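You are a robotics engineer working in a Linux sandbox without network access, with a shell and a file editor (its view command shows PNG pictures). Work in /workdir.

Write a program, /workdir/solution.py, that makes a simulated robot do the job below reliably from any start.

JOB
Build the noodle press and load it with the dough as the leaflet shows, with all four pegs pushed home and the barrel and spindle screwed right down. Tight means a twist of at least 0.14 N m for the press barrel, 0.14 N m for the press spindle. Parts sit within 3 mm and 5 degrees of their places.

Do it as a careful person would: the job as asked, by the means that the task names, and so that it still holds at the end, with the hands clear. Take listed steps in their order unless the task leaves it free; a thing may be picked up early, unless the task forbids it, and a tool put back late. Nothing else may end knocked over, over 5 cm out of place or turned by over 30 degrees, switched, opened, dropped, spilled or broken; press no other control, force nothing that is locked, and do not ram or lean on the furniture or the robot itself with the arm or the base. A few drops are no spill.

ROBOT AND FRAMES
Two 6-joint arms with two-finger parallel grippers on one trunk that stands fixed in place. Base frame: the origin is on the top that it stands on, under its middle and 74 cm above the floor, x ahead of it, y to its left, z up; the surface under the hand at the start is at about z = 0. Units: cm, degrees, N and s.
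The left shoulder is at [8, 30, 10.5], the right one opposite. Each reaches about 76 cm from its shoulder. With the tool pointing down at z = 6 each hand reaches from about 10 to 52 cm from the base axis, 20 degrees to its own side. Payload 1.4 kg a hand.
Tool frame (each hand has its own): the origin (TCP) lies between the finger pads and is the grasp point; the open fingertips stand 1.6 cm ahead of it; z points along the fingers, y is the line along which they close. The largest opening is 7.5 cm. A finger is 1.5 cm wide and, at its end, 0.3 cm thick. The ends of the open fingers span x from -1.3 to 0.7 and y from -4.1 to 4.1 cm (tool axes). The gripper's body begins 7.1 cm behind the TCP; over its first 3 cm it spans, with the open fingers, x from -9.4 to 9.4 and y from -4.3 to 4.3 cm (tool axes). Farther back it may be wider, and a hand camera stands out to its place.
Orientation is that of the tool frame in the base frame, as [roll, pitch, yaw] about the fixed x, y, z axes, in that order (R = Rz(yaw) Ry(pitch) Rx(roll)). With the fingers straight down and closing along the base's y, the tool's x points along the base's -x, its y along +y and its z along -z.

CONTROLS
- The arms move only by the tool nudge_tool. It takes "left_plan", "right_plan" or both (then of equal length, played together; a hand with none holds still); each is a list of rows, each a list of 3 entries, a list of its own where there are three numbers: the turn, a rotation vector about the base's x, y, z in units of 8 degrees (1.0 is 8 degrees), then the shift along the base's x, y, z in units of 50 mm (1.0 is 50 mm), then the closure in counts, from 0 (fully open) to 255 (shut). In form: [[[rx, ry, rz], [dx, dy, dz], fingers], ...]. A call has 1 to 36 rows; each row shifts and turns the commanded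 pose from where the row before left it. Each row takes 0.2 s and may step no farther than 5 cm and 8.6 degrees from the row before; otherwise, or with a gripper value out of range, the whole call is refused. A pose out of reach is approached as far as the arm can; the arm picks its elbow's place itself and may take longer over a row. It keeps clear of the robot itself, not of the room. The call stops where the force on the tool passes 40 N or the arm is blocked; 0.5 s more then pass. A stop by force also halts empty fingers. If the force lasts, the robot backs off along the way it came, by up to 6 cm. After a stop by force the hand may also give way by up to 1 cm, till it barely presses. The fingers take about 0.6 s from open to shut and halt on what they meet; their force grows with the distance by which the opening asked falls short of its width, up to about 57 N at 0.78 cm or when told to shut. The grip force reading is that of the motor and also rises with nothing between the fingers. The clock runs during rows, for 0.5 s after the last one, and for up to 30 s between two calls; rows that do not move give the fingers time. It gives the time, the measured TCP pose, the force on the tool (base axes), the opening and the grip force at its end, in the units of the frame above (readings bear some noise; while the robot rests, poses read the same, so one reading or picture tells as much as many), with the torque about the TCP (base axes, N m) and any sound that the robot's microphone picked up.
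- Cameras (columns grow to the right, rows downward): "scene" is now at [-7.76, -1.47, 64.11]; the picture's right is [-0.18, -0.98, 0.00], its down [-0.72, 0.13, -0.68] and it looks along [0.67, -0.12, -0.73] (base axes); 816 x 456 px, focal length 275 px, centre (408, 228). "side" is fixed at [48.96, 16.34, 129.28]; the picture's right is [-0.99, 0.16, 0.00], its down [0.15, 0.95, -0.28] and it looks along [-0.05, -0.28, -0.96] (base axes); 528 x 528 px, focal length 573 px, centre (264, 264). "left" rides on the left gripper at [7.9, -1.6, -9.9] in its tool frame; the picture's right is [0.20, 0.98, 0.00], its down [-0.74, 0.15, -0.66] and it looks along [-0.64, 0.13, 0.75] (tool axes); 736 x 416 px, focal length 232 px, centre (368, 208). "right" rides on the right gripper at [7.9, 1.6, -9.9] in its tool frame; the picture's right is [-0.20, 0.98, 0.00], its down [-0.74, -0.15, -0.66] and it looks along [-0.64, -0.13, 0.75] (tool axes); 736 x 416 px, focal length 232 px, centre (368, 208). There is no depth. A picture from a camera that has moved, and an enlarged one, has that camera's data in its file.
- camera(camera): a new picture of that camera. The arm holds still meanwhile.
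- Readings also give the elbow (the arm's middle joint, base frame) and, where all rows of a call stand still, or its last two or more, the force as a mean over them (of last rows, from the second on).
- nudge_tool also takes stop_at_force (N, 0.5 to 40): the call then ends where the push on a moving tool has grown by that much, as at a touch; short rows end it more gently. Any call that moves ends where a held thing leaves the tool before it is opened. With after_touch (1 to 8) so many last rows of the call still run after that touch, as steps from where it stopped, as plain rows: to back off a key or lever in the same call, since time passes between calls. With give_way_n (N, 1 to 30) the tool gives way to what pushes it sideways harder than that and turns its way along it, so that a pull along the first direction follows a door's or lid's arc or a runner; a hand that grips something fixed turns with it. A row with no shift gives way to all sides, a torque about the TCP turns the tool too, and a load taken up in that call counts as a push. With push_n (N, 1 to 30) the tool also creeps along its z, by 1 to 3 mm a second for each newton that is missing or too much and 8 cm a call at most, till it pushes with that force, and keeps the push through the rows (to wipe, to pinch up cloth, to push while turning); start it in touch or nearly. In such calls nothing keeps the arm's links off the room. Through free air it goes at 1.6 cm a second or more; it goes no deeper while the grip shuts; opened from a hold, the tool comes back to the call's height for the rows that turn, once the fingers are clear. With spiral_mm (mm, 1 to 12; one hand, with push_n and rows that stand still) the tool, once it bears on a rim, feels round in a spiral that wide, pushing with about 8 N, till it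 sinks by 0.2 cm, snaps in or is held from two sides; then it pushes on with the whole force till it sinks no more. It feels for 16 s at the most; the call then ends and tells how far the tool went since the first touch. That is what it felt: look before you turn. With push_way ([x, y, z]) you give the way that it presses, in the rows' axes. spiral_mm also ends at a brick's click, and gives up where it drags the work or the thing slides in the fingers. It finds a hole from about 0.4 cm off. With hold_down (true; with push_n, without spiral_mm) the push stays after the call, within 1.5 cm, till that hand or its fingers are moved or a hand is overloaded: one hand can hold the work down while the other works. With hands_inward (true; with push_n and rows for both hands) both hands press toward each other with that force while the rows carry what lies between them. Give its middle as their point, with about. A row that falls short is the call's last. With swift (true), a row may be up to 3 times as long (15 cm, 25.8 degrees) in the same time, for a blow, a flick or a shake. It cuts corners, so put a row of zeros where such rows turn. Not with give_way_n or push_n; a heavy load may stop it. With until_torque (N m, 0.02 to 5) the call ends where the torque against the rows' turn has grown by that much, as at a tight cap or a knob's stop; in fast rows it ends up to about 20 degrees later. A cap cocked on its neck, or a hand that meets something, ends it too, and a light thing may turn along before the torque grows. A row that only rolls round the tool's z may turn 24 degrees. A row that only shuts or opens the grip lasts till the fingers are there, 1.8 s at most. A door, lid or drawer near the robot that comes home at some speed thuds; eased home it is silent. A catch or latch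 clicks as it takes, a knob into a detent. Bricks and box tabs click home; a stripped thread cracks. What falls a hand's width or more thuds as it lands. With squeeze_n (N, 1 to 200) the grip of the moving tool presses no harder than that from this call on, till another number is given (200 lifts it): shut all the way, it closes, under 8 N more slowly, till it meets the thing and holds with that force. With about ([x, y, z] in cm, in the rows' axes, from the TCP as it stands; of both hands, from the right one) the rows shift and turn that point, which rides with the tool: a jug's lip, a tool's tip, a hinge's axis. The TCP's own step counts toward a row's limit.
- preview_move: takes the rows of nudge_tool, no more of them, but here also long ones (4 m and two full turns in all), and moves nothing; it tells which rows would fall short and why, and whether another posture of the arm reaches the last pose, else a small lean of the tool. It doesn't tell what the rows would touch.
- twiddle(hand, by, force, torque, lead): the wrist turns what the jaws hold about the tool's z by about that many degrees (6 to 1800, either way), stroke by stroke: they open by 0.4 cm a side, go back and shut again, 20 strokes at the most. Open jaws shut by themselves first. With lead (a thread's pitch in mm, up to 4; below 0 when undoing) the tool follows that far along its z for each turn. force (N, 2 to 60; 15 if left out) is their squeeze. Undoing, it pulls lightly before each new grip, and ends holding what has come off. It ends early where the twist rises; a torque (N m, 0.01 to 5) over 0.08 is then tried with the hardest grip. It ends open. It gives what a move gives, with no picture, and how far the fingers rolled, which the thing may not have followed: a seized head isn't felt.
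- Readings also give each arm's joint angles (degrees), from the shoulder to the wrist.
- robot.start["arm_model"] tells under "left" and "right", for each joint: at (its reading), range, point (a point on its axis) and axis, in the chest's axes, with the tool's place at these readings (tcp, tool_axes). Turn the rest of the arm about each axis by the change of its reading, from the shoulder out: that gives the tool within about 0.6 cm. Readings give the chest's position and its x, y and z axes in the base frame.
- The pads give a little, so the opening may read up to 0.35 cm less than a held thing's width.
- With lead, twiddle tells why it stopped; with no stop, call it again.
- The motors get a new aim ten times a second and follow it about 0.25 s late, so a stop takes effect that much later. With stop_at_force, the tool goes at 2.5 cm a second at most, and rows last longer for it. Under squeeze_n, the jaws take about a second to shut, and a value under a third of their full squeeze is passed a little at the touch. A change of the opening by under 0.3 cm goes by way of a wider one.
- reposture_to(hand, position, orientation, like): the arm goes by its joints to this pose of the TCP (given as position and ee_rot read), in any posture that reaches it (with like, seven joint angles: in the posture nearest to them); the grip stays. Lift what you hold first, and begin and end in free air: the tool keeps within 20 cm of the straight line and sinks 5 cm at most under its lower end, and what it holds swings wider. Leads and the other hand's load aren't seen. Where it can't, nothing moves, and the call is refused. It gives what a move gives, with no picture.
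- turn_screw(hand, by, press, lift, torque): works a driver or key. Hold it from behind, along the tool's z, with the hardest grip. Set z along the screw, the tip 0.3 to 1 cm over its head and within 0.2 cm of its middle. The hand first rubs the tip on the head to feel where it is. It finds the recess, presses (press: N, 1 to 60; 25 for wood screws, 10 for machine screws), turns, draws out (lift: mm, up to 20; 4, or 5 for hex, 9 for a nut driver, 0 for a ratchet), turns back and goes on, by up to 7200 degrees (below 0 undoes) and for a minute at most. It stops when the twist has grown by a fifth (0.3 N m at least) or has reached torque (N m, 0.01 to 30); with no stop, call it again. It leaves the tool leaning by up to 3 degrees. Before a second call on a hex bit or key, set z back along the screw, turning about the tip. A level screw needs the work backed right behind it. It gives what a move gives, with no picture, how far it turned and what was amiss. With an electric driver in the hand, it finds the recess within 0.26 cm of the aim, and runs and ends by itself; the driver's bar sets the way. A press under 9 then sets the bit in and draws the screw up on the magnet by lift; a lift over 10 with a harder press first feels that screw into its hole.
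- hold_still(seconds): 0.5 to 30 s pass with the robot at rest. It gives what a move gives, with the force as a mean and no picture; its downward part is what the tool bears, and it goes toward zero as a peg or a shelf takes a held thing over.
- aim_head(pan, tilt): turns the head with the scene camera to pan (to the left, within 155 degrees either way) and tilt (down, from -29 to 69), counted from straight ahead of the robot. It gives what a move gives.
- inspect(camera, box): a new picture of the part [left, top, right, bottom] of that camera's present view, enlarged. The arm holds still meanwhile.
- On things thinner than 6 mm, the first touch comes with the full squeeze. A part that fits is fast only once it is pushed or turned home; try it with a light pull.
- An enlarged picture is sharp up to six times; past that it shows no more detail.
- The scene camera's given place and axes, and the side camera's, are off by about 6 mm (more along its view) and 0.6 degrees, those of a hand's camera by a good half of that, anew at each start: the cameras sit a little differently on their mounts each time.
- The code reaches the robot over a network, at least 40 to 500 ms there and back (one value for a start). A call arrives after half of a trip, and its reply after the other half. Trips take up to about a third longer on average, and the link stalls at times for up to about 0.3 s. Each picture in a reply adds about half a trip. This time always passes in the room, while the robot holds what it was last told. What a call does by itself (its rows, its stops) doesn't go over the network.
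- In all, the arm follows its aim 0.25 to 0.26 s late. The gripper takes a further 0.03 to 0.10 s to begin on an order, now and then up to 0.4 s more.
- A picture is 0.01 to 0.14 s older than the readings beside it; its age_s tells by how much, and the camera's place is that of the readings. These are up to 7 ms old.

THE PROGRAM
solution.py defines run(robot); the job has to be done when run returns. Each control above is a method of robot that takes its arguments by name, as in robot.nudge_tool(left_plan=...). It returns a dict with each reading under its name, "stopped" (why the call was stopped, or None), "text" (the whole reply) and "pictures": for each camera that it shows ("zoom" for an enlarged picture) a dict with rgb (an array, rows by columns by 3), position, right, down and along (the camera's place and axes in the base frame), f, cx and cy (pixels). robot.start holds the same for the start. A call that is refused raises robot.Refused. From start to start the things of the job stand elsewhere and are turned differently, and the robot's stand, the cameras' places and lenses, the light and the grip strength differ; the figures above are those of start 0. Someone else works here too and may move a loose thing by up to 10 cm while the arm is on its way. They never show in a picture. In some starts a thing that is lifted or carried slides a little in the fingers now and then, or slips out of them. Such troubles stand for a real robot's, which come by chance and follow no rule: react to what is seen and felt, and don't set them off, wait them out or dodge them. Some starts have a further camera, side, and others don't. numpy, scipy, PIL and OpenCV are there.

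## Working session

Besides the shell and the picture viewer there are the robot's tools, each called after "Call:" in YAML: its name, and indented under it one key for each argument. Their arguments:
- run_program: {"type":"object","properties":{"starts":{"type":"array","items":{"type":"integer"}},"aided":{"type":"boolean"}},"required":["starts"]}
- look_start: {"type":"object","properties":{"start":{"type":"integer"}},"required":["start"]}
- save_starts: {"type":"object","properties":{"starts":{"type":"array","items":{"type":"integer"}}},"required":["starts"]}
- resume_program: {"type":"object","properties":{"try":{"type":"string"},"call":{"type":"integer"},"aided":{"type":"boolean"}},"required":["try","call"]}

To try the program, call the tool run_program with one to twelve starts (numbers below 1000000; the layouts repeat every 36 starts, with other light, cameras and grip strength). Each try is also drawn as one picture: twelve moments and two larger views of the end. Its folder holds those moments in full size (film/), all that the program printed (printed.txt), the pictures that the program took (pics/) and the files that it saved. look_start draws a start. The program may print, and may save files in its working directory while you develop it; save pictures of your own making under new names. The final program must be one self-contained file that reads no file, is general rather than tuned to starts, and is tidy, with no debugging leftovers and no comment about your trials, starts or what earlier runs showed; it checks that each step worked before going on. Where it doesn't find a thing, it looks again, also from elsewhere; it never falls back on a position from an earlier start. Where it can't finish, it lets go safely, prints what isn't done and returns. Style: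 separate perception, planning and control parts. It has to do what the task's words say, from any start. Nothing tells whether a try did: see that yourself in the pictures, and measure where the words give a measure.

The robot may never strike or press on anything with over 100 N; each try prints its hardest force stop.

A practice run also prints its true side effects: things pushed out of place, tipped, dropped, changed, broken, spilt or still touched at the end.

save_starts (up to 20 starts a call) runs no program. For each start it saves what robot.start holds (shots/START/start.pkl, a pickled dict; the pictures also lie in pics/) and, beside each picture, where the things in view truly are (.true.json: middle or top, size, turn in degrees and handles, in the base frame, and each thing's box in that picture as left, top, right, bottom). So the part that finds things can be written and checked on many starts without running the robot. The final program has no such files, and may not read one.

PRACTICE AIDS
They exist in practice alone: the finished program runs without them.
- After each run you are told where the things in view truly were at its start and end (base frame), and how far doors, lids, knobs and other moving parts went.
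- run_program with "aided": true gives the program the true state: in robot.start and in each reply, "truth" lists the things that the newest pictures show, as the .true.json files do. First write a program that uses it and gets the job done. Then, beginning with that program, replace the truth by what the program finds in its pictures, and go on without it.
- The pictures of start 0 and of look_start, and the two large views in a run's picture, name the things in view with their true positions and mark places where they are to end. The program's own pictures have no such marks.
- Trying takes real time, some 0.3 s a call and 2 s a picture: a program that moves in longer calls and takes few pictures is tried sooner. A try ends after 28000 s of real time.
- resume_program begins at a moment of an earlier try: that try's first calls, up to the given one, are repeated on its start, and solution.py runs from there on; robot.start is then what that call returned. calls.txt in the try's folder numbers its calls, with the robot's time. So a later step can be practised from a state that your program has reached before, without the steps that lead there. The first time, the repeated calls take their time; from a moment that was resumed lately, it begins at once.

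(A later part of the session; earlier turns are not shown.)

```bash
cd /workdir; cat src/60_arm.py src/70_skills.py
```

```text
# ======================================================================
# Control: one arm
# ======================================================================

LOST = 'left the tool'      # the robot's words for a held thing that has slipped


class Mishap(Exception):
    """Something went otherwise than planned; a new look and another try may mend it."""

    def __init__(self, text, suspect=None):
        super().__init__(text)
        self.suspect = suspect      # a thing that isn't where it was thought to be


class Arm:
    """Moves an arm to true poses, making up for the lag of its joints."""
    ROW = np.array([3.8, 6.5, 12.0])      # cm, degrees of the tool and degrees of a joint in a row at full pace
    GIVE = np.array([0.72, 0.72, 0.72, 5.7, 5.7, 5.7])      # degrees that a joint gives for each N m

    def __init__(self, robot, side):
        self.robot, self.side, self.model = robot, side, ArmModel(side)
        self.linkage = self.model.linkage
        self.q = None
        self.read(robot.start)
        self.command = self.linkage.tool(self.q)
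        self.aim = self.q                   # the posture last asked for
        self.sense = np.zeros(6)            # the way that each joint last turned
        self.friction = np.array([0.22, 0.3, 0.25, 0.4, 0.27, 0.27])
        self.trim = np.zeros(6)
        self.fingers = 0
        self.held = None                    # a thing whose pose is given in the tool's frame
        self.grip = None
        self.taken = self.gripped = None    # the held thing's pose and the opening when it last came to rest
        self.fingers_seen = False

    def read(self, reply):
        roll, pitch, yaw = reply[self.side + '_ee_rot']
        q = self.linkage.solve(shift(reply[self.side + '_position']) @ rot_z(yaw) @ rot_y(pitch) @ rot_x(roll))
        if not np.isfinite(q).all():
            q = np.delete(reply[self.side + '_joint angles'], 2)
        if self.q is not None:
            self.model.travel(self.q, q)
        self.q, self.opening = q, reply[self.side + '_opening']
        self.torque = np.array(reply[self.side + '_wrist_torque'])

    @property
    def tool(self):
        return self.model.tool(self.q)

    def carry(self, thing):
        self.held, self.taken, self.gripped = thing, thing and thing.T, self.opening
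        self.model.load = thing.kind.weight if thing else 0.0

    def load_points(self):
        return apply(self.held.T, self.held.kind.skin) if self.held else None

    def droop(self, q):
        return self.GIVE * (self.linkage.gravity(q, self.model.load) - self.linkage.gravity(q, 0.0))

    def send(self, commands, **options):
        """Plays commanded poses, one to a row. A few rows that the robot cuts short are passed over."""
        patience = 4
        while len(commands):
            commands = self.within_rows(commands)
            some = commands[:36]
            steps = step_between(np.r_[self.command[None], some[:-1]], some)
            rows = [[(step[:3] / (8 * RAD)).tolist(), (step[3:] / 5).tolist(), self.fingers] for step in steps]
            try:
                reply = self.robot.nudge_tool(**{self.side + '_plan': rows}, **options)
            except self.robot.Refused as refusal:
                reply = dict(self.robot.hold_still(seconds=0.5), stopped=str(refusal))
            self.read(reply)
            stopped, short = reply['stopped'], re.search(r'out of reach.*?row (\d+)', reply['text'])
            self.command = self.linkage.tool(self.q - self.droop(self.q)) if stopped or short else some[-1]
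            commands = commands[int(short[1]) + 1 if short else 36:]
            patience -= bool(short)
            if short and not (patience and len(commands)):
                stopped = 'the arm fell short of a pose'
            if self.held and LOST in (stopped or ''):
                self.read(self.robot.hold_still(seconds=2))
            if self.held and self.opening < max(self.gripped - 0.7, self.gripped / 2):
                self.carry(None)
                stopped = stopped or 'the part has left the fingers'
            if stopped:
                self.aim, self.trim, self.sense = self.q, np.zeros(6), np.zeros(6)
                self.command = self.linkage.tool(self.q - self.droop(self.q))
                raise Mishap(stopped)

    def timed(self, postures, pace):
        """Postures for rows along a chain of postures, starting and ending gently."""
        fine = np.concatenate([np.linspace(a, b, int(np.abs(b - a).max() / 2) + 1, endpoint=False)
                               for a, b in zip(postures, postures[1:])] + [postures[-1:]])
        tools = self.linkage.tool(fine)
        steps = step_between(tools[:-1], tools[1:])
        sizes = np.c_[np.linalg.norm(steps[:, 3:], axis=1), np.linalg.norm(steps[:, :3], axis=1) / RAD,
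                      np.abs(np.diff(fine, axis=0)).max(1)]
        clock = np.r_[0, np.cumsum((sizes / self.ROW).max(1) / pace + 1e-9)]
        for count in itertools.count(1):
            speeds = np.minimum(1, np.minimum(np.arange(1, count + 1), np.arange(count, 0, -1)) / 3.5)
            if speeds.sum() >= clock[-1]:
                times = np.cumsum(speeds) * clock[-1] / speeds.sum()
                return np.stack([np.interp(times, clock, column) for column in fine.T], 1)

    def follow(self, postures, pace=1.0, free=True, **options):
        """Goes through postures. free says that the move ends touching nothing, so that its lag tells something."""
        start = self.aim
        rows = self.timed(np.r_[start[None], postures], pace)
        lags, anchor = [], start
        for q in rows:
            turned = np.abs(q - anchor) > 0.07
            self.sense = np.where(turned, np.sign(q - anchor), self.sense)
            anchor = np.where(turned, q, anchor)
            lags.append(self.friction * self.sense + self.trim * np.exp(-(length(q - start) / 25) ** 2))
        self.trim = lags[-1] - self.friction * self.sense
        self.aim = rows[-1]
        commands = self.linkage.tool(rows + lags - self.droop(rows))
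        self.send(np.r_[commands, commands[-1:]], **options)
        if free:
            miss, far = self.aim - self.q, np.abs(self.aim - start) > 2
            lesson = np.clip(0.2 * miss * self.sense, -0.06, 0.06) * far
            self.friction = np.clip(self.friction + lesson, 0.08, 0.9)
            unexplained = miss - np.clip(0.5 * miss, -0.2, 0.2)
            self.trim = np.clip(self.trim + unexplained - lesson * self.sense, -3, 3)

    def within_rows(self, commands):
        """The commands, with poses put between those that lie too far apart for one row."""
        chain = np.r_[self.command[None], commands]
        steps = step_between(chain[:-1], chain[1:])
        counts = np.maximum(np.linalg.norm(steps[:, 3:], axis=1) / 4.9, np.linalg.norm(steps[:, :3], axis=1) / RAD / 8.4)
        return np.concatenate([moved(T, np.outer(np.arange(1, n + 1) / n, step))
                               for T, step, n in zip(chain, steps, counts.astype(int) + 1)])

    def trace(self, poses, pace=0.4, free=True, **options):
        """Moves the tool through true poses."""
        postures = self.model.solve(poses)
        if np.any(self.linkage.margin(postures) < -3):
            raise Mishap('a pose is out of reach')
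        self.follow(postures, pace, free, **options)

    def slide(self, T, pace=0.4, free=True, **options):
        """Moves the tool straight to a true pose."""
        self.trace(straight(self.model.tool(self.aim), T), pace, free, **options)

    def shake_loose(self):
        """Rocks the joints less and less, which leaves them in the middle of their friction's play."""
        swing = np.outer((1, -0.8, 0.6, -0.45, 0.3, -0.15, 0, 0), (2 * self.friction + 0.2) * (1, 1, -1, 1, 1, 1))
        self.sense = np.zeros(6)
        self.send(self.linkage.tool(self.aim + self.trim - self.droop(self.aim) + swing))
        self.trim = np.clip(self.trim + 0.8 * (self.aim - self.q), -3, 3)

    def settle(self, T, tolerance=0.1, tries=3):
        """Slides to a pose in free air, and corrects what the joints' friction leaves over."""
        self.slide(T)
        for _ in range(tries):
            if self.off(T) < tolerance:
                break
            self.shake_loose()

    def off(self, T):
        """How far the fingers, and what they hold, are from where they would be with the tool at T."""
        points = np.array([(0, -3, 1), (0, 3, 1)])
        if self.held:
            points = np.r_[points, apply(self.held.T, self.held.shape.vertices())]
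        return np.linalg.norm(apply(self.tool, points) - apply(T, points), axis=1).max()

    def set_opening(self, opening):
        """The fingers take this opening during the next move."""
        self.fingers = int(round(255 * (1 - min(opening, OPEN) / OPEN)))

    def open(self, opening):
        self.set_opening(opening)
        self.send(np.array([self.command] * 2))

    def shut(self, squeeze):
        self.set_opening(0.0)
        for _ in range(4):
            before = self.opening
            try:
                self.send(np.array([self.command] * 3), squeeze_n=squeeze)
            except Mishap as stop:      # a soft thing that yields to the fingers may be reported as lost
                if LOST not in str(stop):
                    raise
            if squeeze > 8 or abs(self.opening - before) < 0.05:
                break


# ======================================================================
# Control: taking, carrying and setting down
# ======================================================================

class Hands:
    """The skills that move parts about the table."""

    def __init__(self, robot):
        self.robot, self.world = robot, World()
        self.arms = [Arm(robot, 'left'), Arm(robot, 'right')]
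        self.eyes = Eyes(robot, self.world, self.arms)
        self.planner = Planner(self.world, self.arms)

    def fold_arms(self):
        """Draws both arms in and up, out of the scene camera's way, before anything is known of the table."""
        for arm in self.arms:
            heading = arm.q[0]
            arm.set_opening(OPEN)
            for posture in ([heading, -18, 85, 80, 90, 0], np.r_[heading, FOLDED], Planner.PARK):
                arm.follow(np.array([posture]))

    def travel(self, arm, goal, opening=None):
        """Goes to a posture by a free way; the other arm makes room first."""
        for other in self.arms:
            if other is not arm:
                self.park(other)
        self.go(arm, goal, opening)

    def room(self, arm):
        other = self.other(arm)
        return Room(arm.model, self.world.bodies() + [(arm_shape(other.model, other.q), ORIGIN)])

    def go(self, arm, goal, opening=None):
        way = self.room(arm).route(arm.aim, goal, max(arm.opening, opening or 0), arm.load_points())
        if opening:
            arm.set_opening(opening)
        arm.follow(way[1:], 0.7 if arm.held else 1.0)

    def other(self, arm):
        return self.arms[1 - self.arms.index(arm)]

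    @staticmethod
    def is_parked(arm):
        return np.abs(arm.aim - Planner.PARK).max() < 2

    def park(self, arm):
        if not self.is_parked(arm):
            self.go(arm, Planner.PARK)

    def calibrate(self, arm):
        """Lets the hand camera see the table from several postures, to learn the arm's errors."""
        tray = self.world.one(FRAME_TRAY if arm.side == 'left' else FITTINGS_TRAY)
        base = self.world.one(BASE) or tray
        good = 0
        for target, variant in ((tray, 0), (tray, 1), (base, 2), (base, 1), (tray, 2), (base, 0), (tray, 3)):
            for posture in self.planner.viewpoints(arm, target.centre, variant)[:1]:
                self.travel(arm, posture, OPEN)
                if not arm.fingers_seen:
                    arm.fingers_seen = self.eyes.calibrate_fingers(arm)
                good += self.eyes.look(arm)
            if good == 4:
                return
        if good < 2:
            raise Stuck('the %s hand camera does not show the things on the table' % arm.side)

    def calibrate_arms(self):
        for arm in self.arms:
            self.calibrate(arm)

    def search(self, spots, blind):
        """Searches with the hands' cameras while parts are missing, first where the scene camera is blind."""
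        worth = np.where(blind, 1.0, 0.06)
        options = self.world.missing() and [(arm, q, self.eyes.near_sight(arm, q, spots))
                                            for arm in self.arms for q in self.planner.lookouts(arm)]
        for _ in range(16):
            if not self.world.missing() or not options:
                return
            gains = [worth @ shown * (0.7 if self.is_parked(arm) else 1.0) for arm, _, shown in options]
            arm, q, shown = options.pop(int(np.argmax(gains)))
            worth[shown] *= 0.15
            try:
                self.travel(arm, q, OPEN)
            except Stuck:
                continue
            self.eyes.search_near(arm)

    def clear_hands(self):
        """Gets both hands empty and out of the way."""
        for arm in self.arms:
            if not self.is_parked(arm):
                self.planner.shunned.append(arm.tool)
                arm.slide(self.room(arm).way_out(arm.tool, arm.opening, arm.load_points()))
            if arm.held:
                self.put_down(arm, self.planner.spot_for(arm))
        for arm in self.arms:
            self.park(arm)

    def approach(self, arm, part, hold):
        """Brings the open hand before a part and looks at it; gives the hold as it is now."""
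        opening = opening_for(hold.grip.width)
        self.travel(arm, arm.model.solve(hold.back), opening)
        for _ in range(3):
            before = part.T
            if not self.eyes.look(arm, part, apply(part.T, part.shape.vertices()) if part.kind.bulk < 12 else None):
                raise Mishap('the %s is not where it was' % part.kind.name, part)
            motion = part.T @ inverse(before)
            hold = hold._replace(tool=motion @ hold.tool, back=motion @ hold.back, part=motion @ hold.part)
            move, turn = distance_between(arm.tool, hold.back)
            if move > 1.5 or turn > 12:
                raise Mishap('the %s is not as it was' % part.kind.name)
            if move < 0.6 and turn < 4:
                break
            arm.slide(hold.back)
        return hold

    def pick(self, arm, part, hold):
        kind, hold = part.kind, self.approach(arm, part, hold)
        way_in = step_between(hold.tool, hold.back)
        arm.settle(moved(hold.tool, way_in * 0.4), 0.15, 2)
        arm.slide(moved(hold.tool, way_in * 0.03), 0.2)
        if arm.off(hold.tool) > 0.3:
            arm.slide(moved(hold.tool, way_in * 0.03), 0.2)
        if kind is BASE:      # its ring is so low that the fingertips have to rest on the board
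            arm.slide(shift(-0.4 * UP) @ hold.tool, 0.1, False)
        arm.shut(kind.squeeze)
        if not -0.55 - kind.give < arm.opening - hold.grip.width < 0.35:
            gripped = arm.opening
            arm.open(opening_for(max(gripped, hold.grip.width)))
            arm.slide(hold.back)
            raise Mishap('the fingers shut to %.1f cm on the %s' % (gripped, kind.name))
        planned = inverse(hold.grip.pose)
        off = step_between(planned, inverse(arm.tool) @ hold.part) * [0, 1, 0, 1, 0, 1]
        self.world.things.remove(part)
        part.T, arm.grip = moved(planned, off), hold.grip
        arm.carry(part)
        lift = lift_for(kind, hold.part, self.world.bodies())
        arm.slide(shift(lift * UP) @ hold.tool, 0.15 if kind is BASE else 0.3)

    def put_down(self, arm, T):
        """Sets the held part on the table at T."""
        part = arm.held
        for _ in range(3):
            grip = arm.grip
            hold, = self.planner.on_table(arm, part, T, [grip])
            if np.isinf(hold.cost):
                raise Mishap('the %s cannot be set down there' % part.kind.name)
            self.travel(arm, arm.model.solve(shift(lift_for(part.kind) * UP) @ hold.tool))
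            self.eyes.look(arm)
            if arm.grip is grip:
                break
        tool = hold.part @ inverse(part.T)
        arm.settle(shift(0.8 * UP) @ tool, 0.3, 2)
        arm.slide(shift(-0.12 * UP) @ tool, 0.15, False)
        self.release(arm, tool @ inverse(hold.tool) @ hold.back, FINGER_GAP)
        part.T = hold.part
        if tilt_of(part.T) < 1:
            self.world.things.append(part)
        else:
            self.eyes.search_near(arm)

    def release(self, arm, back, gap):
        """Lets the surface take the held part's weight, opens, and backs off."""
        arm.carry(None)
        arm.follow(arm.aim[None], 0.2, False)
        arm.open(opening_for(arm.grip.width, gap))
        arm.slide(back)

    def make(self, move):
        self.pick(move.arm, move.part, move.take)
        if move.put is not None:
            self.put_down(move.arm, move.put)
```

```bash
cd /workdir; cat src/80_job.py src/90_run.py
```

```text
# ======================================================================
# Control: building the press
# ======================================================================

class Fitting:
    """A held part on its way into a seat; distances count from the seat, along the entry."""

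    def __init__(self, arm, press, seat, hold):
        self.arm, self.press, self.seat, self.part = arm, press, seat, arm.held
        self.place = shift(-seat.offset(seat.drop)) @ inverse(press.T) @ hold.part
        self.back = inverse(hold.tool) @ hold.back
        self.standoff = seat.travel + STANDOFF

    @property
    def entry(self):
        return self.press.T[:3, :3] @ self.seat.entry

    def part_at(self, distance):
        return self.press.T @ shift(self.seat.offset(distance)) @ self.place

    def tool_at(self, distance):
        return self.part_at(distance) @ inverse(self.part.T)

    def distance(self):
        return ((self.arm.tool @ self.part.T)[:3, 3] - self.part_at(0)[:3, 3]) @ self.entry

    def nose(self, distance):
        """The corners of the part's leading end."""
        corners = self.part.shape.vertices()
        depth = corners @ self.place[:3, :3].T @ self.seat.entry
        return apply(self.part_at(distance), corners[depth < depth.min() + 2.9])

    def focus(self):
        """Points round the spot where part and press meet."""
        return np.r_[self.nose(self.standoff), self.nose(self.standoff - 3)]


class Screwing:
    """A threaded part on the press and the hand that turns it; headings count in the base's frame."""

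    def __init__(self, world, seat, turning):
        self.world, self.seat, self.arm, self.grip = world, seat, turning.arm, turning.grip
        self.first, self.last = turning.heading, turning.heading - turning.span
        self.middle = turning.heading - turning.span / 2
        self.opening = opening_for(self.grip.width, 0.6)

    @property
    def place(self):
        return self.world.seated[self.seat]

    def height(self):
        return self.place[2, 3] - self.seat.pose[2, 3]

    def tool_at(self, heading):
        return self.world.one(BASE).T @ shift(self.place[:3, 3]) @ rot_z(heading) @ self.grip.pose

    def heading(self):
        fingers = (inverse(self.world.one(BASE).T) @ self.arm.tool)[:3, 2]
        return self.middle + wrap(azimuth(fingers) - self.middle)

    def arc_to(self, heading):
        return self.tool_at(np.linspace(self.heading(), heading, 12)[1:])

    def start(self):
        """The heading at which the next stroke begins, and how wide the part is between the fingers there."""
        if self.seat.kind is not SPINDLE:
            return self.first, self.grip.width
        bar = yaw_of(self.place)
        knob = self.first - max(0.0, (self.first - bar + 12) % 180 - 24)
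        ends = self.first - max(0.0, (self.first - bar + 96) % 180 - 6)
        return max((knob, 3.0), (ends, self.grip.width))

    def note_turn(self, degrees):
        sunk = min(PITCH * degrees / 360, max(self.height(), 0))
        self.world.set_seat(self.seat, shift(-sunk * UP) @ self.place @ rot_z(-degrees))


class Builder(Hands):
    """The skills that put the parts together."""
    SNUG, TIGHT = 0.18, 0.2      # N m: where a stroke stops, and what counts as tight for all the reading's error
    PEG_HOME = 3.25              # a peg's head and its post together are no wider than this

    @property
    def press(self):
        return self.world.one(BASE)

    def carry_base(self, move):
        """Carries the base level and just over the table, since its ring gives little to hold."""
        arm, base, way = move.arm, move.part, move.put
        start = base.T
        self.pick(arm, base, move.take)
        tools = way @ inverse(start) @ move.take.part @ inverse(base.T)
        arm.trace(shift(HOVER * UP) @ tools, 0.25)
        arm.slide(shift(0.6 * UP) @ tools[-1], 0.15)
        arm.slide(shift(-0.1 * UP) @ tools[-1], 0.1, False)
        self.release(arm, shift(BACK_OFF * UP) @ tools[-1], FINGER_GAP)
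        base.T = way[-1]
        self.world.things.append(base)
        if not self.eyes.look(arm, base):
            raise Mishap('the base is not where it was set down', base)

    def place_base(self):
        """Brings the base to the site, where both arms reach round it."""
        if not self.press:
            raise Mishap('the base is not found')
        for _ in range(12):
            way = self.planner.way_for_base()
            move, turn = distance_between(way[0], way[-1])
            arrived = move < 1.5 and turn < 6
            obstacles = self.planner.in_the_way(way[:1] if arrived else way)
            if obstacles:
                self.make(self.planner.move_off_site(obstacles[0]))
            elif arrived:
                self.planner.site, self.planner.reserved = self.press.T, self.press.T[None]
                return
            else:
                self.carry_base(self.planner.move_along(way))
        raise Mishap('the base does not get to its site')

    def take_for(self, seat):
        """Takes a part so that it can go into this seat; gives the arm that holds it."""
        for _ in range(6):
            move = self.planner.move_to_seat(seat)
            self.make(move)
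            if move.arm.held:
                return move.arm
        raise Mishap('the %s was not got into the hand' % seat.name)

    def line_up(self, fitting):
        """Looks and corrects till the part waits right before its seat; fails if it has slid in the fingers."""
        arm, seat, grip = fitting.arm, fitting.seat, fitting.arm.grip
        for again in range(4):
            before = self.press.centre
            if not (self.eyes.look_from_head(arm, fitting.focus()) if arm.grip.blind
                    else self.eyes.look(arm, self.press, fitting.focus())):
                raise Mishap('the %s and its place are not both in sight' % seat.name)
            if again and length(self.press.centre - before) > 0.7:
                raise Mishap('the press shifts as the %s comes near' % seat.name)
            if arm.grip is not grip:
                return False
            if arm.off(fitting.tool_at(fitting.distance())) < 0.35:
                break
            arm.settle(fitting.tool_at(fitting.standoff), 0.25)
        arm.settle(fitting.tool_at(seat.travel + 0.45), 0.11, 4)
        return True

    def wiggle(self, fitting, distance):
        """Circles and rocks the part a little while it is pushed toward a distance."""
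        across, nose = unit(np.cross(fitting.entry, self.press.T[:3, 1])), fitting.nose(distance)
        rock = min(3.0, 40 / length(np.ptp(nose, axis=0)))
        tools = []
        for angle in range(0, 721, 30):
            swell = np.sin(angle / 4 * RAD)
            aside, axis = apply(turned_about((0, 0, 0), fitting.entry, np.array([angle, -angle])), [across])[:, 0]
            tools.append(shift(0.6 * swell * aside) @ turned_about(nose.mean(0), axis, rock * min(2 * swell, 1)))
        fitting.arm.trace(np.array(tools) @ fitting.tool_at(distance), 0.15, False)

    def push_in(self, fitting):
        """Brings the part from the standoff to where it is let go; tells whether it got there."""
        arm, seat = fitting.arm, fitting.seat
        step, beyond = {PEG: (0.5, 0.0), DOUGH: (3.0, 0.0)}.get(seat.kind, (3.0, 0.3))
        stops = [*np.arange(seat.travel - 1, seat.drop + 0.2 * step, -step), seat.drop - beyond]
        for stop in stops:
            arm.slide(fitting.tool_at(stop), 0.12 if stop in (stops[0], stops[-1]) else 0.25, False)
            if fitting.distance() > max(stop + 0.35, seat.drop + seat.slack):
                self.wiggle(fitting, max(stop - 0.3, fitting.distance() - 1.0))
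                arm.slide(fitting.tool_at(stop), 0.12, False)
            if fitting.distance() > max(stop, seat.drop) + 0.35:
                return fitting.distance() < seat.drop + seat.slack
        return True

    def insert(self, arm, seat):
        """Brings the held part into its seat, and keeps hold of it."""
        grip = fitting = None
        for _ in range(4):
            if arm.grip is not grip:
                grip = arm.grip
                hold, = self.planner.at_seat(arm, seat, [grip])
                if np.isinf(hold.cost):
                    raise Mishap('the %s cannot be fitted as it is held' % seat.name)
                fitting = Fitting(arm, self.press, seat, hold)
                self.travel(arm, arm.model.solve(fitting.tool_at(fitting.standoff)))
            if self.line_up(fitting):
                if self.push_in(fitting):
                    return fitting
                arm.slide(fitting.tool_at(fitting.standoff), 0.25)
        raise Mishap('the %s does not go in' % seat.name)

    def let_go(self, fitting):
        arm, seat = fitting.arm, fitting.seat
        tool = fitting.tool_at(max(fitting.distance(), seat.drop))
        arm.slide(tool, 0.15, False)
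        self.release(arm, tool @ fitting.back, 0.5)

    def start_thread(self, fitting):
        """Gives a threaded part its first turn, as far as the arm can go in this grip."""
        arm, tool = fitting.arm, fitting.tool_at(fitting.distance() - 0.2)
        tools = turned_about(fitting.part_at(0)[:3, 3], UP, -np.arange(0, 61, 5.0)) @ tool
        room = Room(arm.model, self.planner.bodies(arm), [(fitting.part.shape, fitting.part_at(fitting.seat.drop))])
        count = np.isfinite(np.cumsum(room.cost(tools[1:], opening_for(arm.grip.width, 0.5)))).sum()
        if count > 2:
            arm.trace(tools[:count - 1], 0.5, False)
            fitting.place = fitting.place @ rot_z(-5.0 * (count - 2))

    def push_home(self, seat):
        """Pinches a peg's head and its post together, so that no force is left over to shift the press."""
        arm, hold = self.planner.pinch_for(seat)
        tool, back = (inverse(self.press.T) @ T for T in (hold.tool, hold.back))
        self.travel(arm, arm.model.solve(hold.back), OPEN)
        focus = apply(hold.part @ shift(np.outer((-2.5, 0), (1, 0, 0))), PEG.skin).reshape(-1, 3)
        if not self.eyes.look(arm, self.press, focus):
            raise Mishap('the %s is not in sight' % seat.name)
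        tool, back = self.press.T @ tool, self.press.T @ back
        inward = -self.press.T[:3, :3] @ seat.entry
        arm.settle(moved(tool, 0.5 * step_between(tool, back)), 0.2, 2)
        arm.settle(tool, 0.15, 2)
        arm.slide(shift(0.6 * inward) @ tool, 0.15, False)
        arm.shut(25)
        arm.shut(45)
        width = arm.opening
        arm.open(OPEN)
        arm.slide(tool, 0.3)
        arm.slide(back)
        if not self.PEG_HOME - 0.6 < width < self.PEG_HOME:
            raise Mishap('the %s is not home' % seat.name)
        self.world.set_seat(seat, seat.pose)

    def follow_thread(self, arm, seat):
        """Looks how far a threaded part has turned and sunk."""
        doubts = [spread((1, 1, 0.01), (0.15, 0.15, 0.2)), spread((2, 2, 0.01), (0.3, 0.3, 0.5))]
        T = self.eyes.look_at_seat(arm, seat, self.world.seated[seat], doubts)
        if T is None:
            raise Mishap('the %s is not seen on its thread' % seat.name)
        self.world.set_seat(seat, level(T))

    def stroke(self, screwing, squeeze):
        """Turns the part till the hand's range ends or the part resists; gives the twist that it then bears."""
        arm, start = screwing.arm, screwing.heading()
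        arm.shut(squeeze)
        try:
            arm.trace(screwing.arc_to(screwing.last), 0.8 if screwing.height() > 0.2 else 0.5, False,
                      until_torque=self.SNUG)
        except Mishap as stop:
            if 'torque' not in str(stop):
                raise
            arm.trace(screwing.arc_to(screwing.heading() - 5), 0.2, False)
        twist, turn = arm.torque[2], start - screwing.heading()
        arm.open(screwing.opening)
        screwing.note_turn(turn)
        return twist - arm.torque[2]

    def screw_down(self, seat):
        """Turns a part stroke by stroke till it is right down and tight."""
        screwing = Screwing(self.world, seat, self.planner.turning_for(seat))
        arm, firmness, tight = screwing.arm, 1.0, 0
        self.travel(arm, arm.model.solve(screwing.tool_at(screwing.middle) @ shift(0, 0, -BACK_OFF)), screwing.opening)
        self.follow_thread(arm, seat)
        arm.slide(screwing.tool_at(screwing.middle))
        try:
            for count in range(45):
                arm.trace(screwing.arc_to(screwing.start()[0]), 0.9)
                if seat.kind is SPINDLE or count % 3 == 0 or tight:
                    self.follow_thread(arm, seat)
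                heading, width = screwing.start()
                if abs(heading - screwing.heading()) > 4:
                    arm.trace(screwing.arc_to(heading), 0.9)
                if arm.off(screwing.tool_at(heading)) > 0.3:
                    arm.settle(screwing.tool_at(heading), 0.25, 2)
                twist = self.stroke(screwing, firmness * 80 / width)
                tight = tight + 1 if twist > self.TIGHT else 0
                if tight == 2:
                    break
                if not tight and twist > 0.1 and screwing.height() < 0.15:
                    firmness = min(1.25 * firmness, 2.0)
        finally:
            arm.open(screwing.opening)
            arm.trace(screwing.arc_to(screwing.middle), 0.9)
            arm.slide(arm.tool @ shift(0, 0, -BACK_OFF))
        self.follow_thread(arm, seat)
        if tight < 2 or screwing.height() > 0.25:
            raise Mishap('the %s is not right down and tight' % seat.name)

    def check_seat(self, arm, seat, place):
        """Looks at a seat. A part that sits right there counts as fitted, one that sits wrong as loose."""
        if seat.kind is DOUGH:
            self.park(arm)
            found = place if self.eyes.dough_in_barrel() else None
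        else:
            doubts = [spread(2, 0.2), spread(5, 0.6), spread(8, 1.0)]
            if seat.kind is POST:
                doubts = [spread((0.7, 0.7, 0.5), (0.1, 0.1, rise)) for rise in (0.2, 0.8)]
            found = self.eyes.look_at_seat(arm, seat, place, doubts)
        self.world.set_seat(seat, None)
        if found is not None and seat.holds(found):
            along = seat.distance(found) * (seat.kind is PEG or seat.kind in TURNING_GRIPS)
            turn = yaw_of(found) * (seat.kind is SPINDLE)
            self.world.set_seat(seat, shift(along * seat.entry) @ seat.pose @ rot_z(turn))
        elif found is not None:
            self.world.things.append(Thing(seat.kind, self.press.T @ found))

    def visit_seat(self, seat):
        """Checks a seat with an empty hand."""
        arm, hold = self.planner.view_of(seat)
        if seat.kind is not DOUGH:
            self.travel(arm, arm.model.solve(hold.back), opening_for(hold.grip.width))
        expected = shift(seat.offset(seat.drop * (seat.kind is not DOUGH))) @ seat.pose
        self.check_seat(arm, seat, self.world.seated.get(seat, expected))

    def fit_part(self, seat):
        arm = self.take_for(seat)
        fitting = self.insert(arm, seat)
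        if seat.kind in TURNING_GRIPS:
            self.start_thread(fitting)
        distance = {PEG: fitting.distance(), DOUGH: 0.0}.get(seat.kind, seat.drop)
        place = shift(distance * seat.entry) @ fitting.place
        self.let_go(fitting)
        self.world.set_seat(seat, place)
        self.check_seat(arm, seat, place)
        if seat not in self.world.seated:
            raise Mishap('the %s does not sit right' % seat.name)

    def do_step(self, seat):
        if seat not in self.world.seated:
            self.fit_part(seat)
        if seat.kind is PEG:
            self.push_home(seat)
        if seat.kind in TURNING_GRIPS:
            self.screw_down(seat)


class Job(Builder):
    """The leaflet's steps in their order."""
    TRIES = 7
    TROUBLES = Mishap, Stuck, np.linalg.LinAlgError

    def __init__(self, robot):
        super().__init__(robot)
        self.steps_left = list(LEAFLET_ORDER)

    def insist(self, step, seat=None):
        """Does a step; after a mishap it takes stock and tries again."""
        self.planner.shunned, trouble = [], None
        for _ in range(self.TRIES):
            try:
                if trouble:
                    self.take_stock(seat, getattr(trouble, 'suspect', None))
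                return step(seat) if seat else step()
            except self.TROUBLES as error:
                trouble = error
                self.report(error)
        raise Stuck(str(trouble))

    @staticmethod
    def report(trouble):
        print('Taking stock: %s.' % trouble)

    def take_stock(self, seat, suspect):
        """Gets both hands empty and out of the way, and looks where everything is."""
        self.clear_hands()
        if suspect in self.world.things:
            self.world.things.remove(suspect)
        spots = self.eyes.review_table()
        if not self.press:
            self.search(*spots)
        if seat and self.press and (seat in self.world.seated or seat.kind in self.world.missing()):
            self.visit_seat(seat)
            if self.world.missing():
                self.clear_hands()
                spots = self.eyes.review_table()
        self.search(*spots)
        if not self.press:
            raise Mishap('the base is not found')

    def survey_table(self):
        """Maps the table from the head; gives the spots on it, and which of them are hidden."""
        self.fold_arms()
        for pan, tilt in ((0, 55), (8, 48), (-8, 62)):
            self.robot.aim_head(pan=pan, tilt=tilt)
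            spots = self.eyes.map_table()
            if len(self.world.trays()) == 2:
                return spots
        raise Stuck('the trays are not found')

    def get_ready(self):
        spots = self.survey_table()
        self.insist(self.calibrate_arms)
        self.insist(lambda: self.search(*spots))
        self.insist(self.planner.choose_site)

    def build(self):
        self.get_ready()
        self.insist(self.place_base)
        self.assemble()

    def assemble(self):
        while self.steps_left:
            self.insist(self.do_step, self.steps_left[0])
            del self.steps_left[0]

    def withdraw(self):
        """Sets down what is held and takes both hands away."""
        for _ in range(3):
            try:
                return self.clear_hands()
            except self.TROUBLES as error:
                self.report(error)
        print('The hands could not be taken clear.')


def run(robot):
    job = Job(robot)
    try:
        job.build()
        print('The press is built and loaded.')
    except Job.TROUBLES as trouble:
        print('Giving up: %s.' % trouble)
        print('Not done: %s.' % ', '.join(seat.name for seat in job.steps_left))
    job.withdraw()
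```

```bash
cd /workdir; cat dev/harness.py dev/r1.py dev/off.py dev/sv.py dev/dry2.py dev/b.sh
```

```text
# ---- dev harness ----
import pickle as _pk, time as _tm, os as _os, traceback as _tb, builtins as _bi
np.set_printoptions(precision=2,suppress=True,linewidth=220)
cv2.setNumThreads(1)
_LOG=open('log.txt','w'); _T0=_tm.time(); _ST=dict(calls=0,time=0,last=None,pic=0)
def log(*a): _LOG.write('#%d t%.0f '%(_ST['calls'],_ST['time'])+' '.join(('%.2f'%x if isinstance(x,(float,np.floating)) else str(x)) for x in a)+'\n'); _LOG.flush()
def ps(T): return '(%.2f %.2f %.2f y%.1f t%.1f)'%(*T[:3,3],yaw_of(T),tilt_of(T))
def dv(A,B): s=step_between(A,B); return '[%.2f %.2f %.2f | %.1f %.1f %.1f]'%(*s[3:],*(s[:3]/RAD))
class Rob:
    def __init__(s,r): s.r=r; s.start=r.start; s.Refused=r.Refused; _ST['last']=r.start; _ST['time']=r.start['time']
    def __getattr__(s,n):
        def f(**k):
            out=getattr(s.r,n)(**k); _ST['calls']+=1
            if 'time' in out: _ST['time']=out['time']
            if 'left_position' in out: _ST['last']=out
            if out.get('truth'): _ST['truth']=out['truth']
            if out.get('stopped'): log('STOPPED',out['stopped'])
            snd=[l for l in out.get('text','').split('\n') if 'sound' in l.lower() or 'hear' in l.lower()]
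            snd+=[l for l in out.get('text','').split('\n') if l and not l.startswith(('left_','right_','time','chest','head','left joints allow','right joints allow','{'))]
            snd=[l for l in snd if not (out.get('stopped') and l.startswith(out['stopped'][:20]))]
            if snd and n=='nudge_tool': log('TEXT',snd)
            return out
        return f
def wrapm(cls,name,after=None,before=None):
    f=getattr(cls,name)
    def g(self,*a,**k):
        if before: before(self,*a,**k)
        t=_tm.process_time(); r=f(self,*a,**k)
        if after: after(self,r,_tm.process_time()-t,*a,**k)
        return r
    setattr(cls,name,g)
def _fl(self,r,dt,postures,pace=1.0,free=True,**k):
    L=_ST['last']; log('   mv',self.side[0],'free' if free else 'CONT',ps(self.tool),'miss',dv(self.model.tool(self.aim),self.tool),'F',L[self.side+'_wrist_force'],'M',L[self.side+'_wrist_torque'],'op %.2f'%self.opening,k or '')
wrapm(Arm,'follow',_fl)
wrapm(Arm,'shut',lambda s,r,dt,*a: log('   shut',s.side,a,s.opening,_ST['last'][s.side+'_finger_force']))
_FITS=[]; _fit0=fit
def fit(sights,*a,**k):
    r=_fit0(sights,*a,**k); _FITS.extend(sights); del _FITS[:-300]; return r
def overlay(name,views):
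    ims=[]
    for v in views:
        im=v.rgb.copy(); last={}
        for s in _FITS:
            if s.view.rgb is v.rgb and hasattr(s,'points'): last[(id(s.shape),)+tuple(np.round(s.pose.T[:2,3]/3))]=s
        for s in last.values():
            if len(s.points):
                for p,w in zip(s.view.project(apply(s.pose.T,s.points)),s.support): cv2.circle(im,(int(p[0]*16),int(p[1]*16)),8,(0,255,0) if w>.5 else (255,0,255),-1,cv2.LINE_AA,4)
        ims.append(im)
    cv2.imwrite(name+'.jpg',np.concatenate(ims,1)[...,::-1],[cv2.IMWRITE_JPEG_QUALITY,92])
def _lb(self,arm,thing=None,*a,**k): _ST['b']=(arm.tool,thing.T if thing else None,arm.held.T if arm.held else None); _ST['q']=[]
def _la(self,r,dt,arm,thing=None,*a,**k):
    b=_ST['b']; n='k%04d'%_ST['calls']
    log('  LOOK',n,arm.side,r,'q',' '.join(_ST['q']),'tool',dv(b[0],arm.tool),(thing.kind.name+dv(b[1],thing.T)) if thing else '',('held '+dv(b[2],arm.held.T)) if arm.held and b[2] is not None else '','cpu %.1f'%dt)
    overlay(n,self.views)
wrapm(Eyes,'look',_la,_lb)
wrapm(Eyes,'look_from_head',lambda s,r,dt,arm,f:(_ST['q'].append('HEAD %s'%[round(x.quality(),2) for x in _FITS[-2:]]),_la(s,r,dt,arm)),lambda s,arm,f:_lb(s,arm))
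for _n in ('measure_held','place_camera','measure'):
    wrapm(Eyes,_n,(lambda n: lambda s,r,dt,*a,**k: _ST.setdefault('q',[]).append('%s=%.2f'%(n[-4:],r[0] if isinstance(r,tuple) else r)))(_n))
wrapm(Eyes,'calibrate_fingers',lambda s,r,dt,arm: log('  fingers',arm.side,r,dv(ArmModel(arm.side).mount,arm.model.mount)))
wrapm(Finder,'find',lambda s,r,dt,*a,**k: log('  FOUND',[(t.kind.name,ps(t.T)) for t in r] if len(r)<6 else len(r),'cpu %.1f'%dt))
def _mv(s,m,dt,*a): log(' PLAN',m.arm.side,m.part.kind.name,ps(m.part.T),'cost %.1f'%m.cost,'grip',[g.pose is m.take.grip.pose for g in m.part.kind.grips+m.part.kind.spare+m.part.kind.rescue].index(True),'tool tilt %.0f head %.0f'%(180-tilt_of(m.take.tool),azimuth(-m.take.tool[:3,0]+m.take.tool[:3,2])),'put',ps(m.put) if m.put is not None else None,'cpu %.1f'%dt)
wrapm(Planner,'next_move',_mv); wrapm(Planner,'move_off_site',_mv)
wrapm(Planner,'choose_site',lambda s,r,dt: log(' SITE',ps(s.site),'cpu %.1f'%dt))
wrapm(Room,'route',lambda s,r,dt,*a,**k: log('   route',len(r),'cpu %.1f'%dt) if len(r)>2 else None)
_KINDS={k.name:k for k in list(KIT)+[FRAME_TRAY,FITTINGS_TRAY]}
def dump(job,name):
    th=lambda t:(t.kind.name,t.T)
    d=dict(things=[th(t) for t in job.world.things],site=job.planner.site,scene=job.eyes.scene.T if job.eyes.scene else None,calls=_ST['calls'],seated=[(s.name,T) for s,T in job.world.seated.items()],left=len(job.steps_left),
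      arms=[dict({k:v for k,v in vars(a).items() if isinstance(v,(np.ndarray,int,float,bool))},model={k:v for k,v in vars(a.model).items() if k!='linkage'},held=th(a.held) if a.held else None,grip=tuple(a.grip) if a.grip else None) for a in job.arms])
    _pk.dump({n:(v.rgb.shape,v.f,v.centre) for n,v in job.eyes.lenses.items()},open('lenses.pkl','wb'))
    _pk.dump(d,open('st_%s.pkl'%name,'wb')); log('STATE',name,'real %.0f'%(_tm.time()-_T0))
def load(job,path):
    d=_pk.load(open(path,'rb')); mk=lambda t:Thing(_KINDS[t[0]],t[1])
    job.world.things[:]=[mk(t) for t in d['things']]; job.planner.site=d['site']; job.eyes.scene=Estimate(d['scene']); _ST['calls']=d['calls']
    job.steps_left=LEAFLET_ORDER[14-d.get('left',14-len(d['seated'])):]
    for n,T in d['seated']: job.world.set_seat([s for s in LEAFLET_ORDER if s.name==n][0],T)
    S0=_pk.load(open(_os.path.dirname(path)+'/lenses.pkl','rb')) if _os.path.exists(_os.path.dirname(path)+'/lenses.pkl') else {}
    for n,(sh,f,c) in S0.items(): job.eyes.lenses[n]=View(dict(rgb=np.zeros(sh,np.uint8),f=f,cx=c[0]+.5,cy=c[1]+.5),job.eyes.scene)
    for a,x in zip(job.arms,d['arms']):
        vars(a.model).update(x.pop('model')); h=x.pop('held'); g=x.pop('grip'); vars(a).update(x); a.held=mk(h) if h else None; a.grip=Grip(*g) if g else None; pass
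def resume(job):
    "finds the saved state whose arm postures are those of robot.start"
    import glob
    if job.robot.start['time']<1: return None
    start=_os.getcwd().split('_start')[-1].split('_')[0]; best=[]
    for f in glob.glob('/workdir/runs/*_start%s*/st_*.pkl'%start):
        d=_pk.load(open(f,'rb')); best.append((round(sum(np.abs(a.q-x['q']).max() for a,x in zip(job.arms,d['arms'])),1),f))
    e,f=min(best); load(job,f); log('RESUMED',f,e); return f.split('st_')[-1][:-4]
Job.report=staticmethod(lambda e: log('MISHAP',type(e).__name__,e,' < '.join(f.name for f in _tb.extract_tb(e.__traceback__)[::-1] if f.name!='g')))
wrapm(Finder,'review',lambda s,r,dt: log('  REVIEW missing',[k.name for k in s.world.missing()],'cpu %.1f'%dt) or cv2.imwrite('v%04d.jpg'%_ST['calls'],s.view.rgb[...,::-1]))
wrapm(Arm,'shake_loose',lambda s,r,dt: log('   mv shake',dv(s.model.tool(s.aim),s.tool),'off %.2f'%s.off(s.model.tool(s.aim))))
def _se(s,r,dt,arm,seat,place,*a): n='k%04d'%_ST['calls']; log('  CHECK',n,seat.name,'q',' '.join(_ST.get('q',[])[-3:]),*((dv(place,r),ps(r),seat.holds(r)) if r is not None else ('NONE',))); overlay(n,s.views)
wrapm(Eyes,'look_at_seat',_se)
wrapm(Eyes,'dough_in_barrel',lambda s,r,dt: (log('  CHECK k%04d dough'%_ST['calls'],r),overlay('k%04d'%_ST['calls'],s.views)))
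wrapm(Eyes,'hand_views',lambda s,r,dt,*a: setattr(s,'views',r))
wrapm(Eyes,'head_view',lambda s,r,dt,*a: setattr(s,'views',[r]))
wrapm(Builder,'stroke',lambda s,r,dt,sc,sq: log('STROKE',sc.seat.name,'sq',sq,'h',sc.height(),'head',sc.heading()-sc.last,'twist',r,ps(s.press.T)))
wrapm(Builder,'push_in',lambda s,r,dt,f: log(' PUSHED',f.seat.name,r,'dist',f.distance()))
wrapm(Builder,'wiggle',lambda s,r,dt,f,d: log(' WIGGLE',f.seat.name,d,'dist',f.distance()))
wrapm(Planner,'move_along',lambda s,m,dt,way: log(' PLAN base',m.arm.side,'cost',m.cost,len(m.put),'of',len(way),'tilt %.0f'%(180-tilt_of(m.take.tool)),ps(way[0]),ps(way[-1]),'cpu %.1f'%dt))
Job.TRIES=5
def _id(seat): return LEAFLET_ORDER.index(seat)
wrapm(Builder,'fit_part',lambda s,r,dt,seat: dump(s,'s%02d'%_id(seat)))
for _n in ('push_home','screw_down'): wrapm(Builder,_n,lambda s,r,dt,seat: dump(s,'t%02d'%_id(seat)))
def run(robot):
    job=Job(Rob(robot))
    try:
        at=resume(job)
        if not at:
            job.get_ready(); dump(job,'ready'); at='ready'
        if at=='ready':
            job.insist(job.place_base); dump(job,'base')
        job.planner.reserved=job.planner.site[None]
        done=len(job.world.seated)
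        if at[0]=='s' and (LEAFLET_ORDER[done-1].kind is PEG or LEAFLET_ORDER[done-1].kind in TURNING_GRIPS): done-=1
        job.steps_left=LEAFLET_ORDER[done:]
        job.assemble(); job.withdraw(); log('DONE'); print('DONE')
    except Exception: log(_tb.format_exc()); print(_tb.format_exc()[-100:])
# offline: job=offline('runs/012_start4','ready')
import os,pickle,sys,time,glob
os.makedirs('/tmp/off',exist_ok=True); os.chdir('/tmp/off')
exec(''.join(open(f).read() for f in sorted(glob.glob('/workdir/src/*.py')))+open('/workdir/dev/harness.py').read())
_LOG=sys.stdout
class _R:
    start=pickle.load(open('/workdir/shots/0/start.pkl','rb')); Refused=Exception
def offline(run,name):
    job=Job(Rob(_R())); load(job,'/workdir/%s/st_%s.pkl'%(run,name)); job.planner.reserved=job.planner.site[None] if job.planner.site is not None else None; return job
exec(open('/workdir/dev/off.py').read())
import json
def pic(path):
    d=json.load(open(path+'.json')); d['rgb']=cv2.imread(path+'.png')[...,::-1].copy(); return d
def survey_of(run,n=None):
    "wide picture and its tiles"
    D='/workdir/runs/%s/pics/'%run
    ks=sorted(int(os.path.basename(f).split('_')[0]) for f in glob.glob(D+'*_scene.png'))
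    k=ks[1] if n is None else ks[n] if n<0 else min(ks,key=lambda x:abs(x-n))
    wide=pic(D+'%03d_scene'%k); tiles=[]
    for j in range(k+1,k+14):
        if not os.path.exists(D+'%03d_zoom.png'%j): break
        tiles.append(pic(D+'%03d_zoom'%j))
    return wide,tiles
def parked():
    job=Job(Rob(_R()))
    for a in job.arms: a.q=a.aim=Planner.PARK.copy()
    return job
def first_view(job,run):
    wide,tiles=survey_of(run); job.eyes.scene=Estimate(camera_pose(wide))
    return View(stitch(wide,tiles,8/3),job.eyes.scene,job.eyes.arm_covers())
exec(open('/workdir/dev/dry.py').read().split("if __name__")[0])
_LOG=open('/dev/null','w')
rnd=np.random.default_rng(int(sys.argv[1]))
def settle(kind,T):
    "the rest that a tilted part falls into"
    best=max(kind.rests,key=lambda r:max((r@u)[2,:3]@T[2,:3] for u in kind.turns))
    u=max(kind.turns,key=lambda u:(best@u)[2,:3]@T[2,:3]); R=best@u
    ys=rot_z(np.arange(0,360,3.)); k=np.argmax(np.sum((ys@R)[:,:3,:3]*T[:3,:3],(1,2)))
    c=apply(T,kind.shape.middle()); return shift(c[0],c[1],0)@ys[k]@R
for name in sys.argv[3:]:
  kind=_KINDS[name]
  for ri,rest in enumerate(kind.rests):
    res=[]
    for n in range(int(sys.argv[2])):
        job=fresh(int(rnd.integers(26))); P=job.planner; W=job.world
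        seat=[s for s in LEAFLET_ORDER if s.kind is kind]; seat=seat[rnd.integers(len(seat))]; k=LEAFLET_ORDER.index(seat)
        ys=[t.T[1,3] for t in W.trays()]; y=np.mean(ys)*.6
        W.one(BASE).T=P.site=shift(34,y,0)@rot_z(90+.7*azimuth((28,y))); P.reserved=P.site[None]
        for s in LEAFLET_ORDER[:k]: W.things.remove(W.one(s.kind)); W.set_seat(s,s.pose)
        for t in list(W.things):
            if t.kind is kind or (t.kind in KIT and t.kind is not BASE and P.crowds_site(P.site,t)): W.things.remove(t)
        while 1:
            T=shift(rnd.uniform(20,50),rnd.uniform(-45,45),0)@rot_z(rnd.uniform(0,360))@rest
            sk=apply(T,kind.skin); f=W.floor_at(sk)
            if np.ptp(f)==0 and Obstacles(W.bodies()).gap(sk[None]+f.max()*UP)[0]>.3: break
        T[2,3]+=f.max(); part=Thing(kind,T); W.things.append(part); txt=''; t=time.process_time()
        try:
            for _ in range(6):
                m=P.move_to_seat(seat); txt+=m.arm.side[0].upper()
                if m.put is None: break
                txt+='%.0f'%tilt_of(m.put) if tilt_of(m.put)>1 else '.'
                part.T=settle(kind,m.put) if tilt_of(m.put)>1 else m.put
                if tilt_of(m.put)>1: part.T[2,3]+=W.floor_at(part.centre)
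            else: txt+='!LOOP'
        except Stuck as e: txt+='!STUCK(%.0f,%.0f g%.1f)'%(*part.T[:2,3],Obstacles(W.bodies([part])).gap(apply(part.T,kind.skin)[None])[0])
        res.append(txt)
    print(name,ri,'t%.0f'%tilt_of(rest),' '.join(res),flush=True)
#!/bin/sh
# builds solution.py from src, the harness and a dev script
cd /workdir; cat src/*.py dev/harness.py "$@" > solution.py; python -c "import ast;ast.parse(open('/workdir/solution.py').read())"
```

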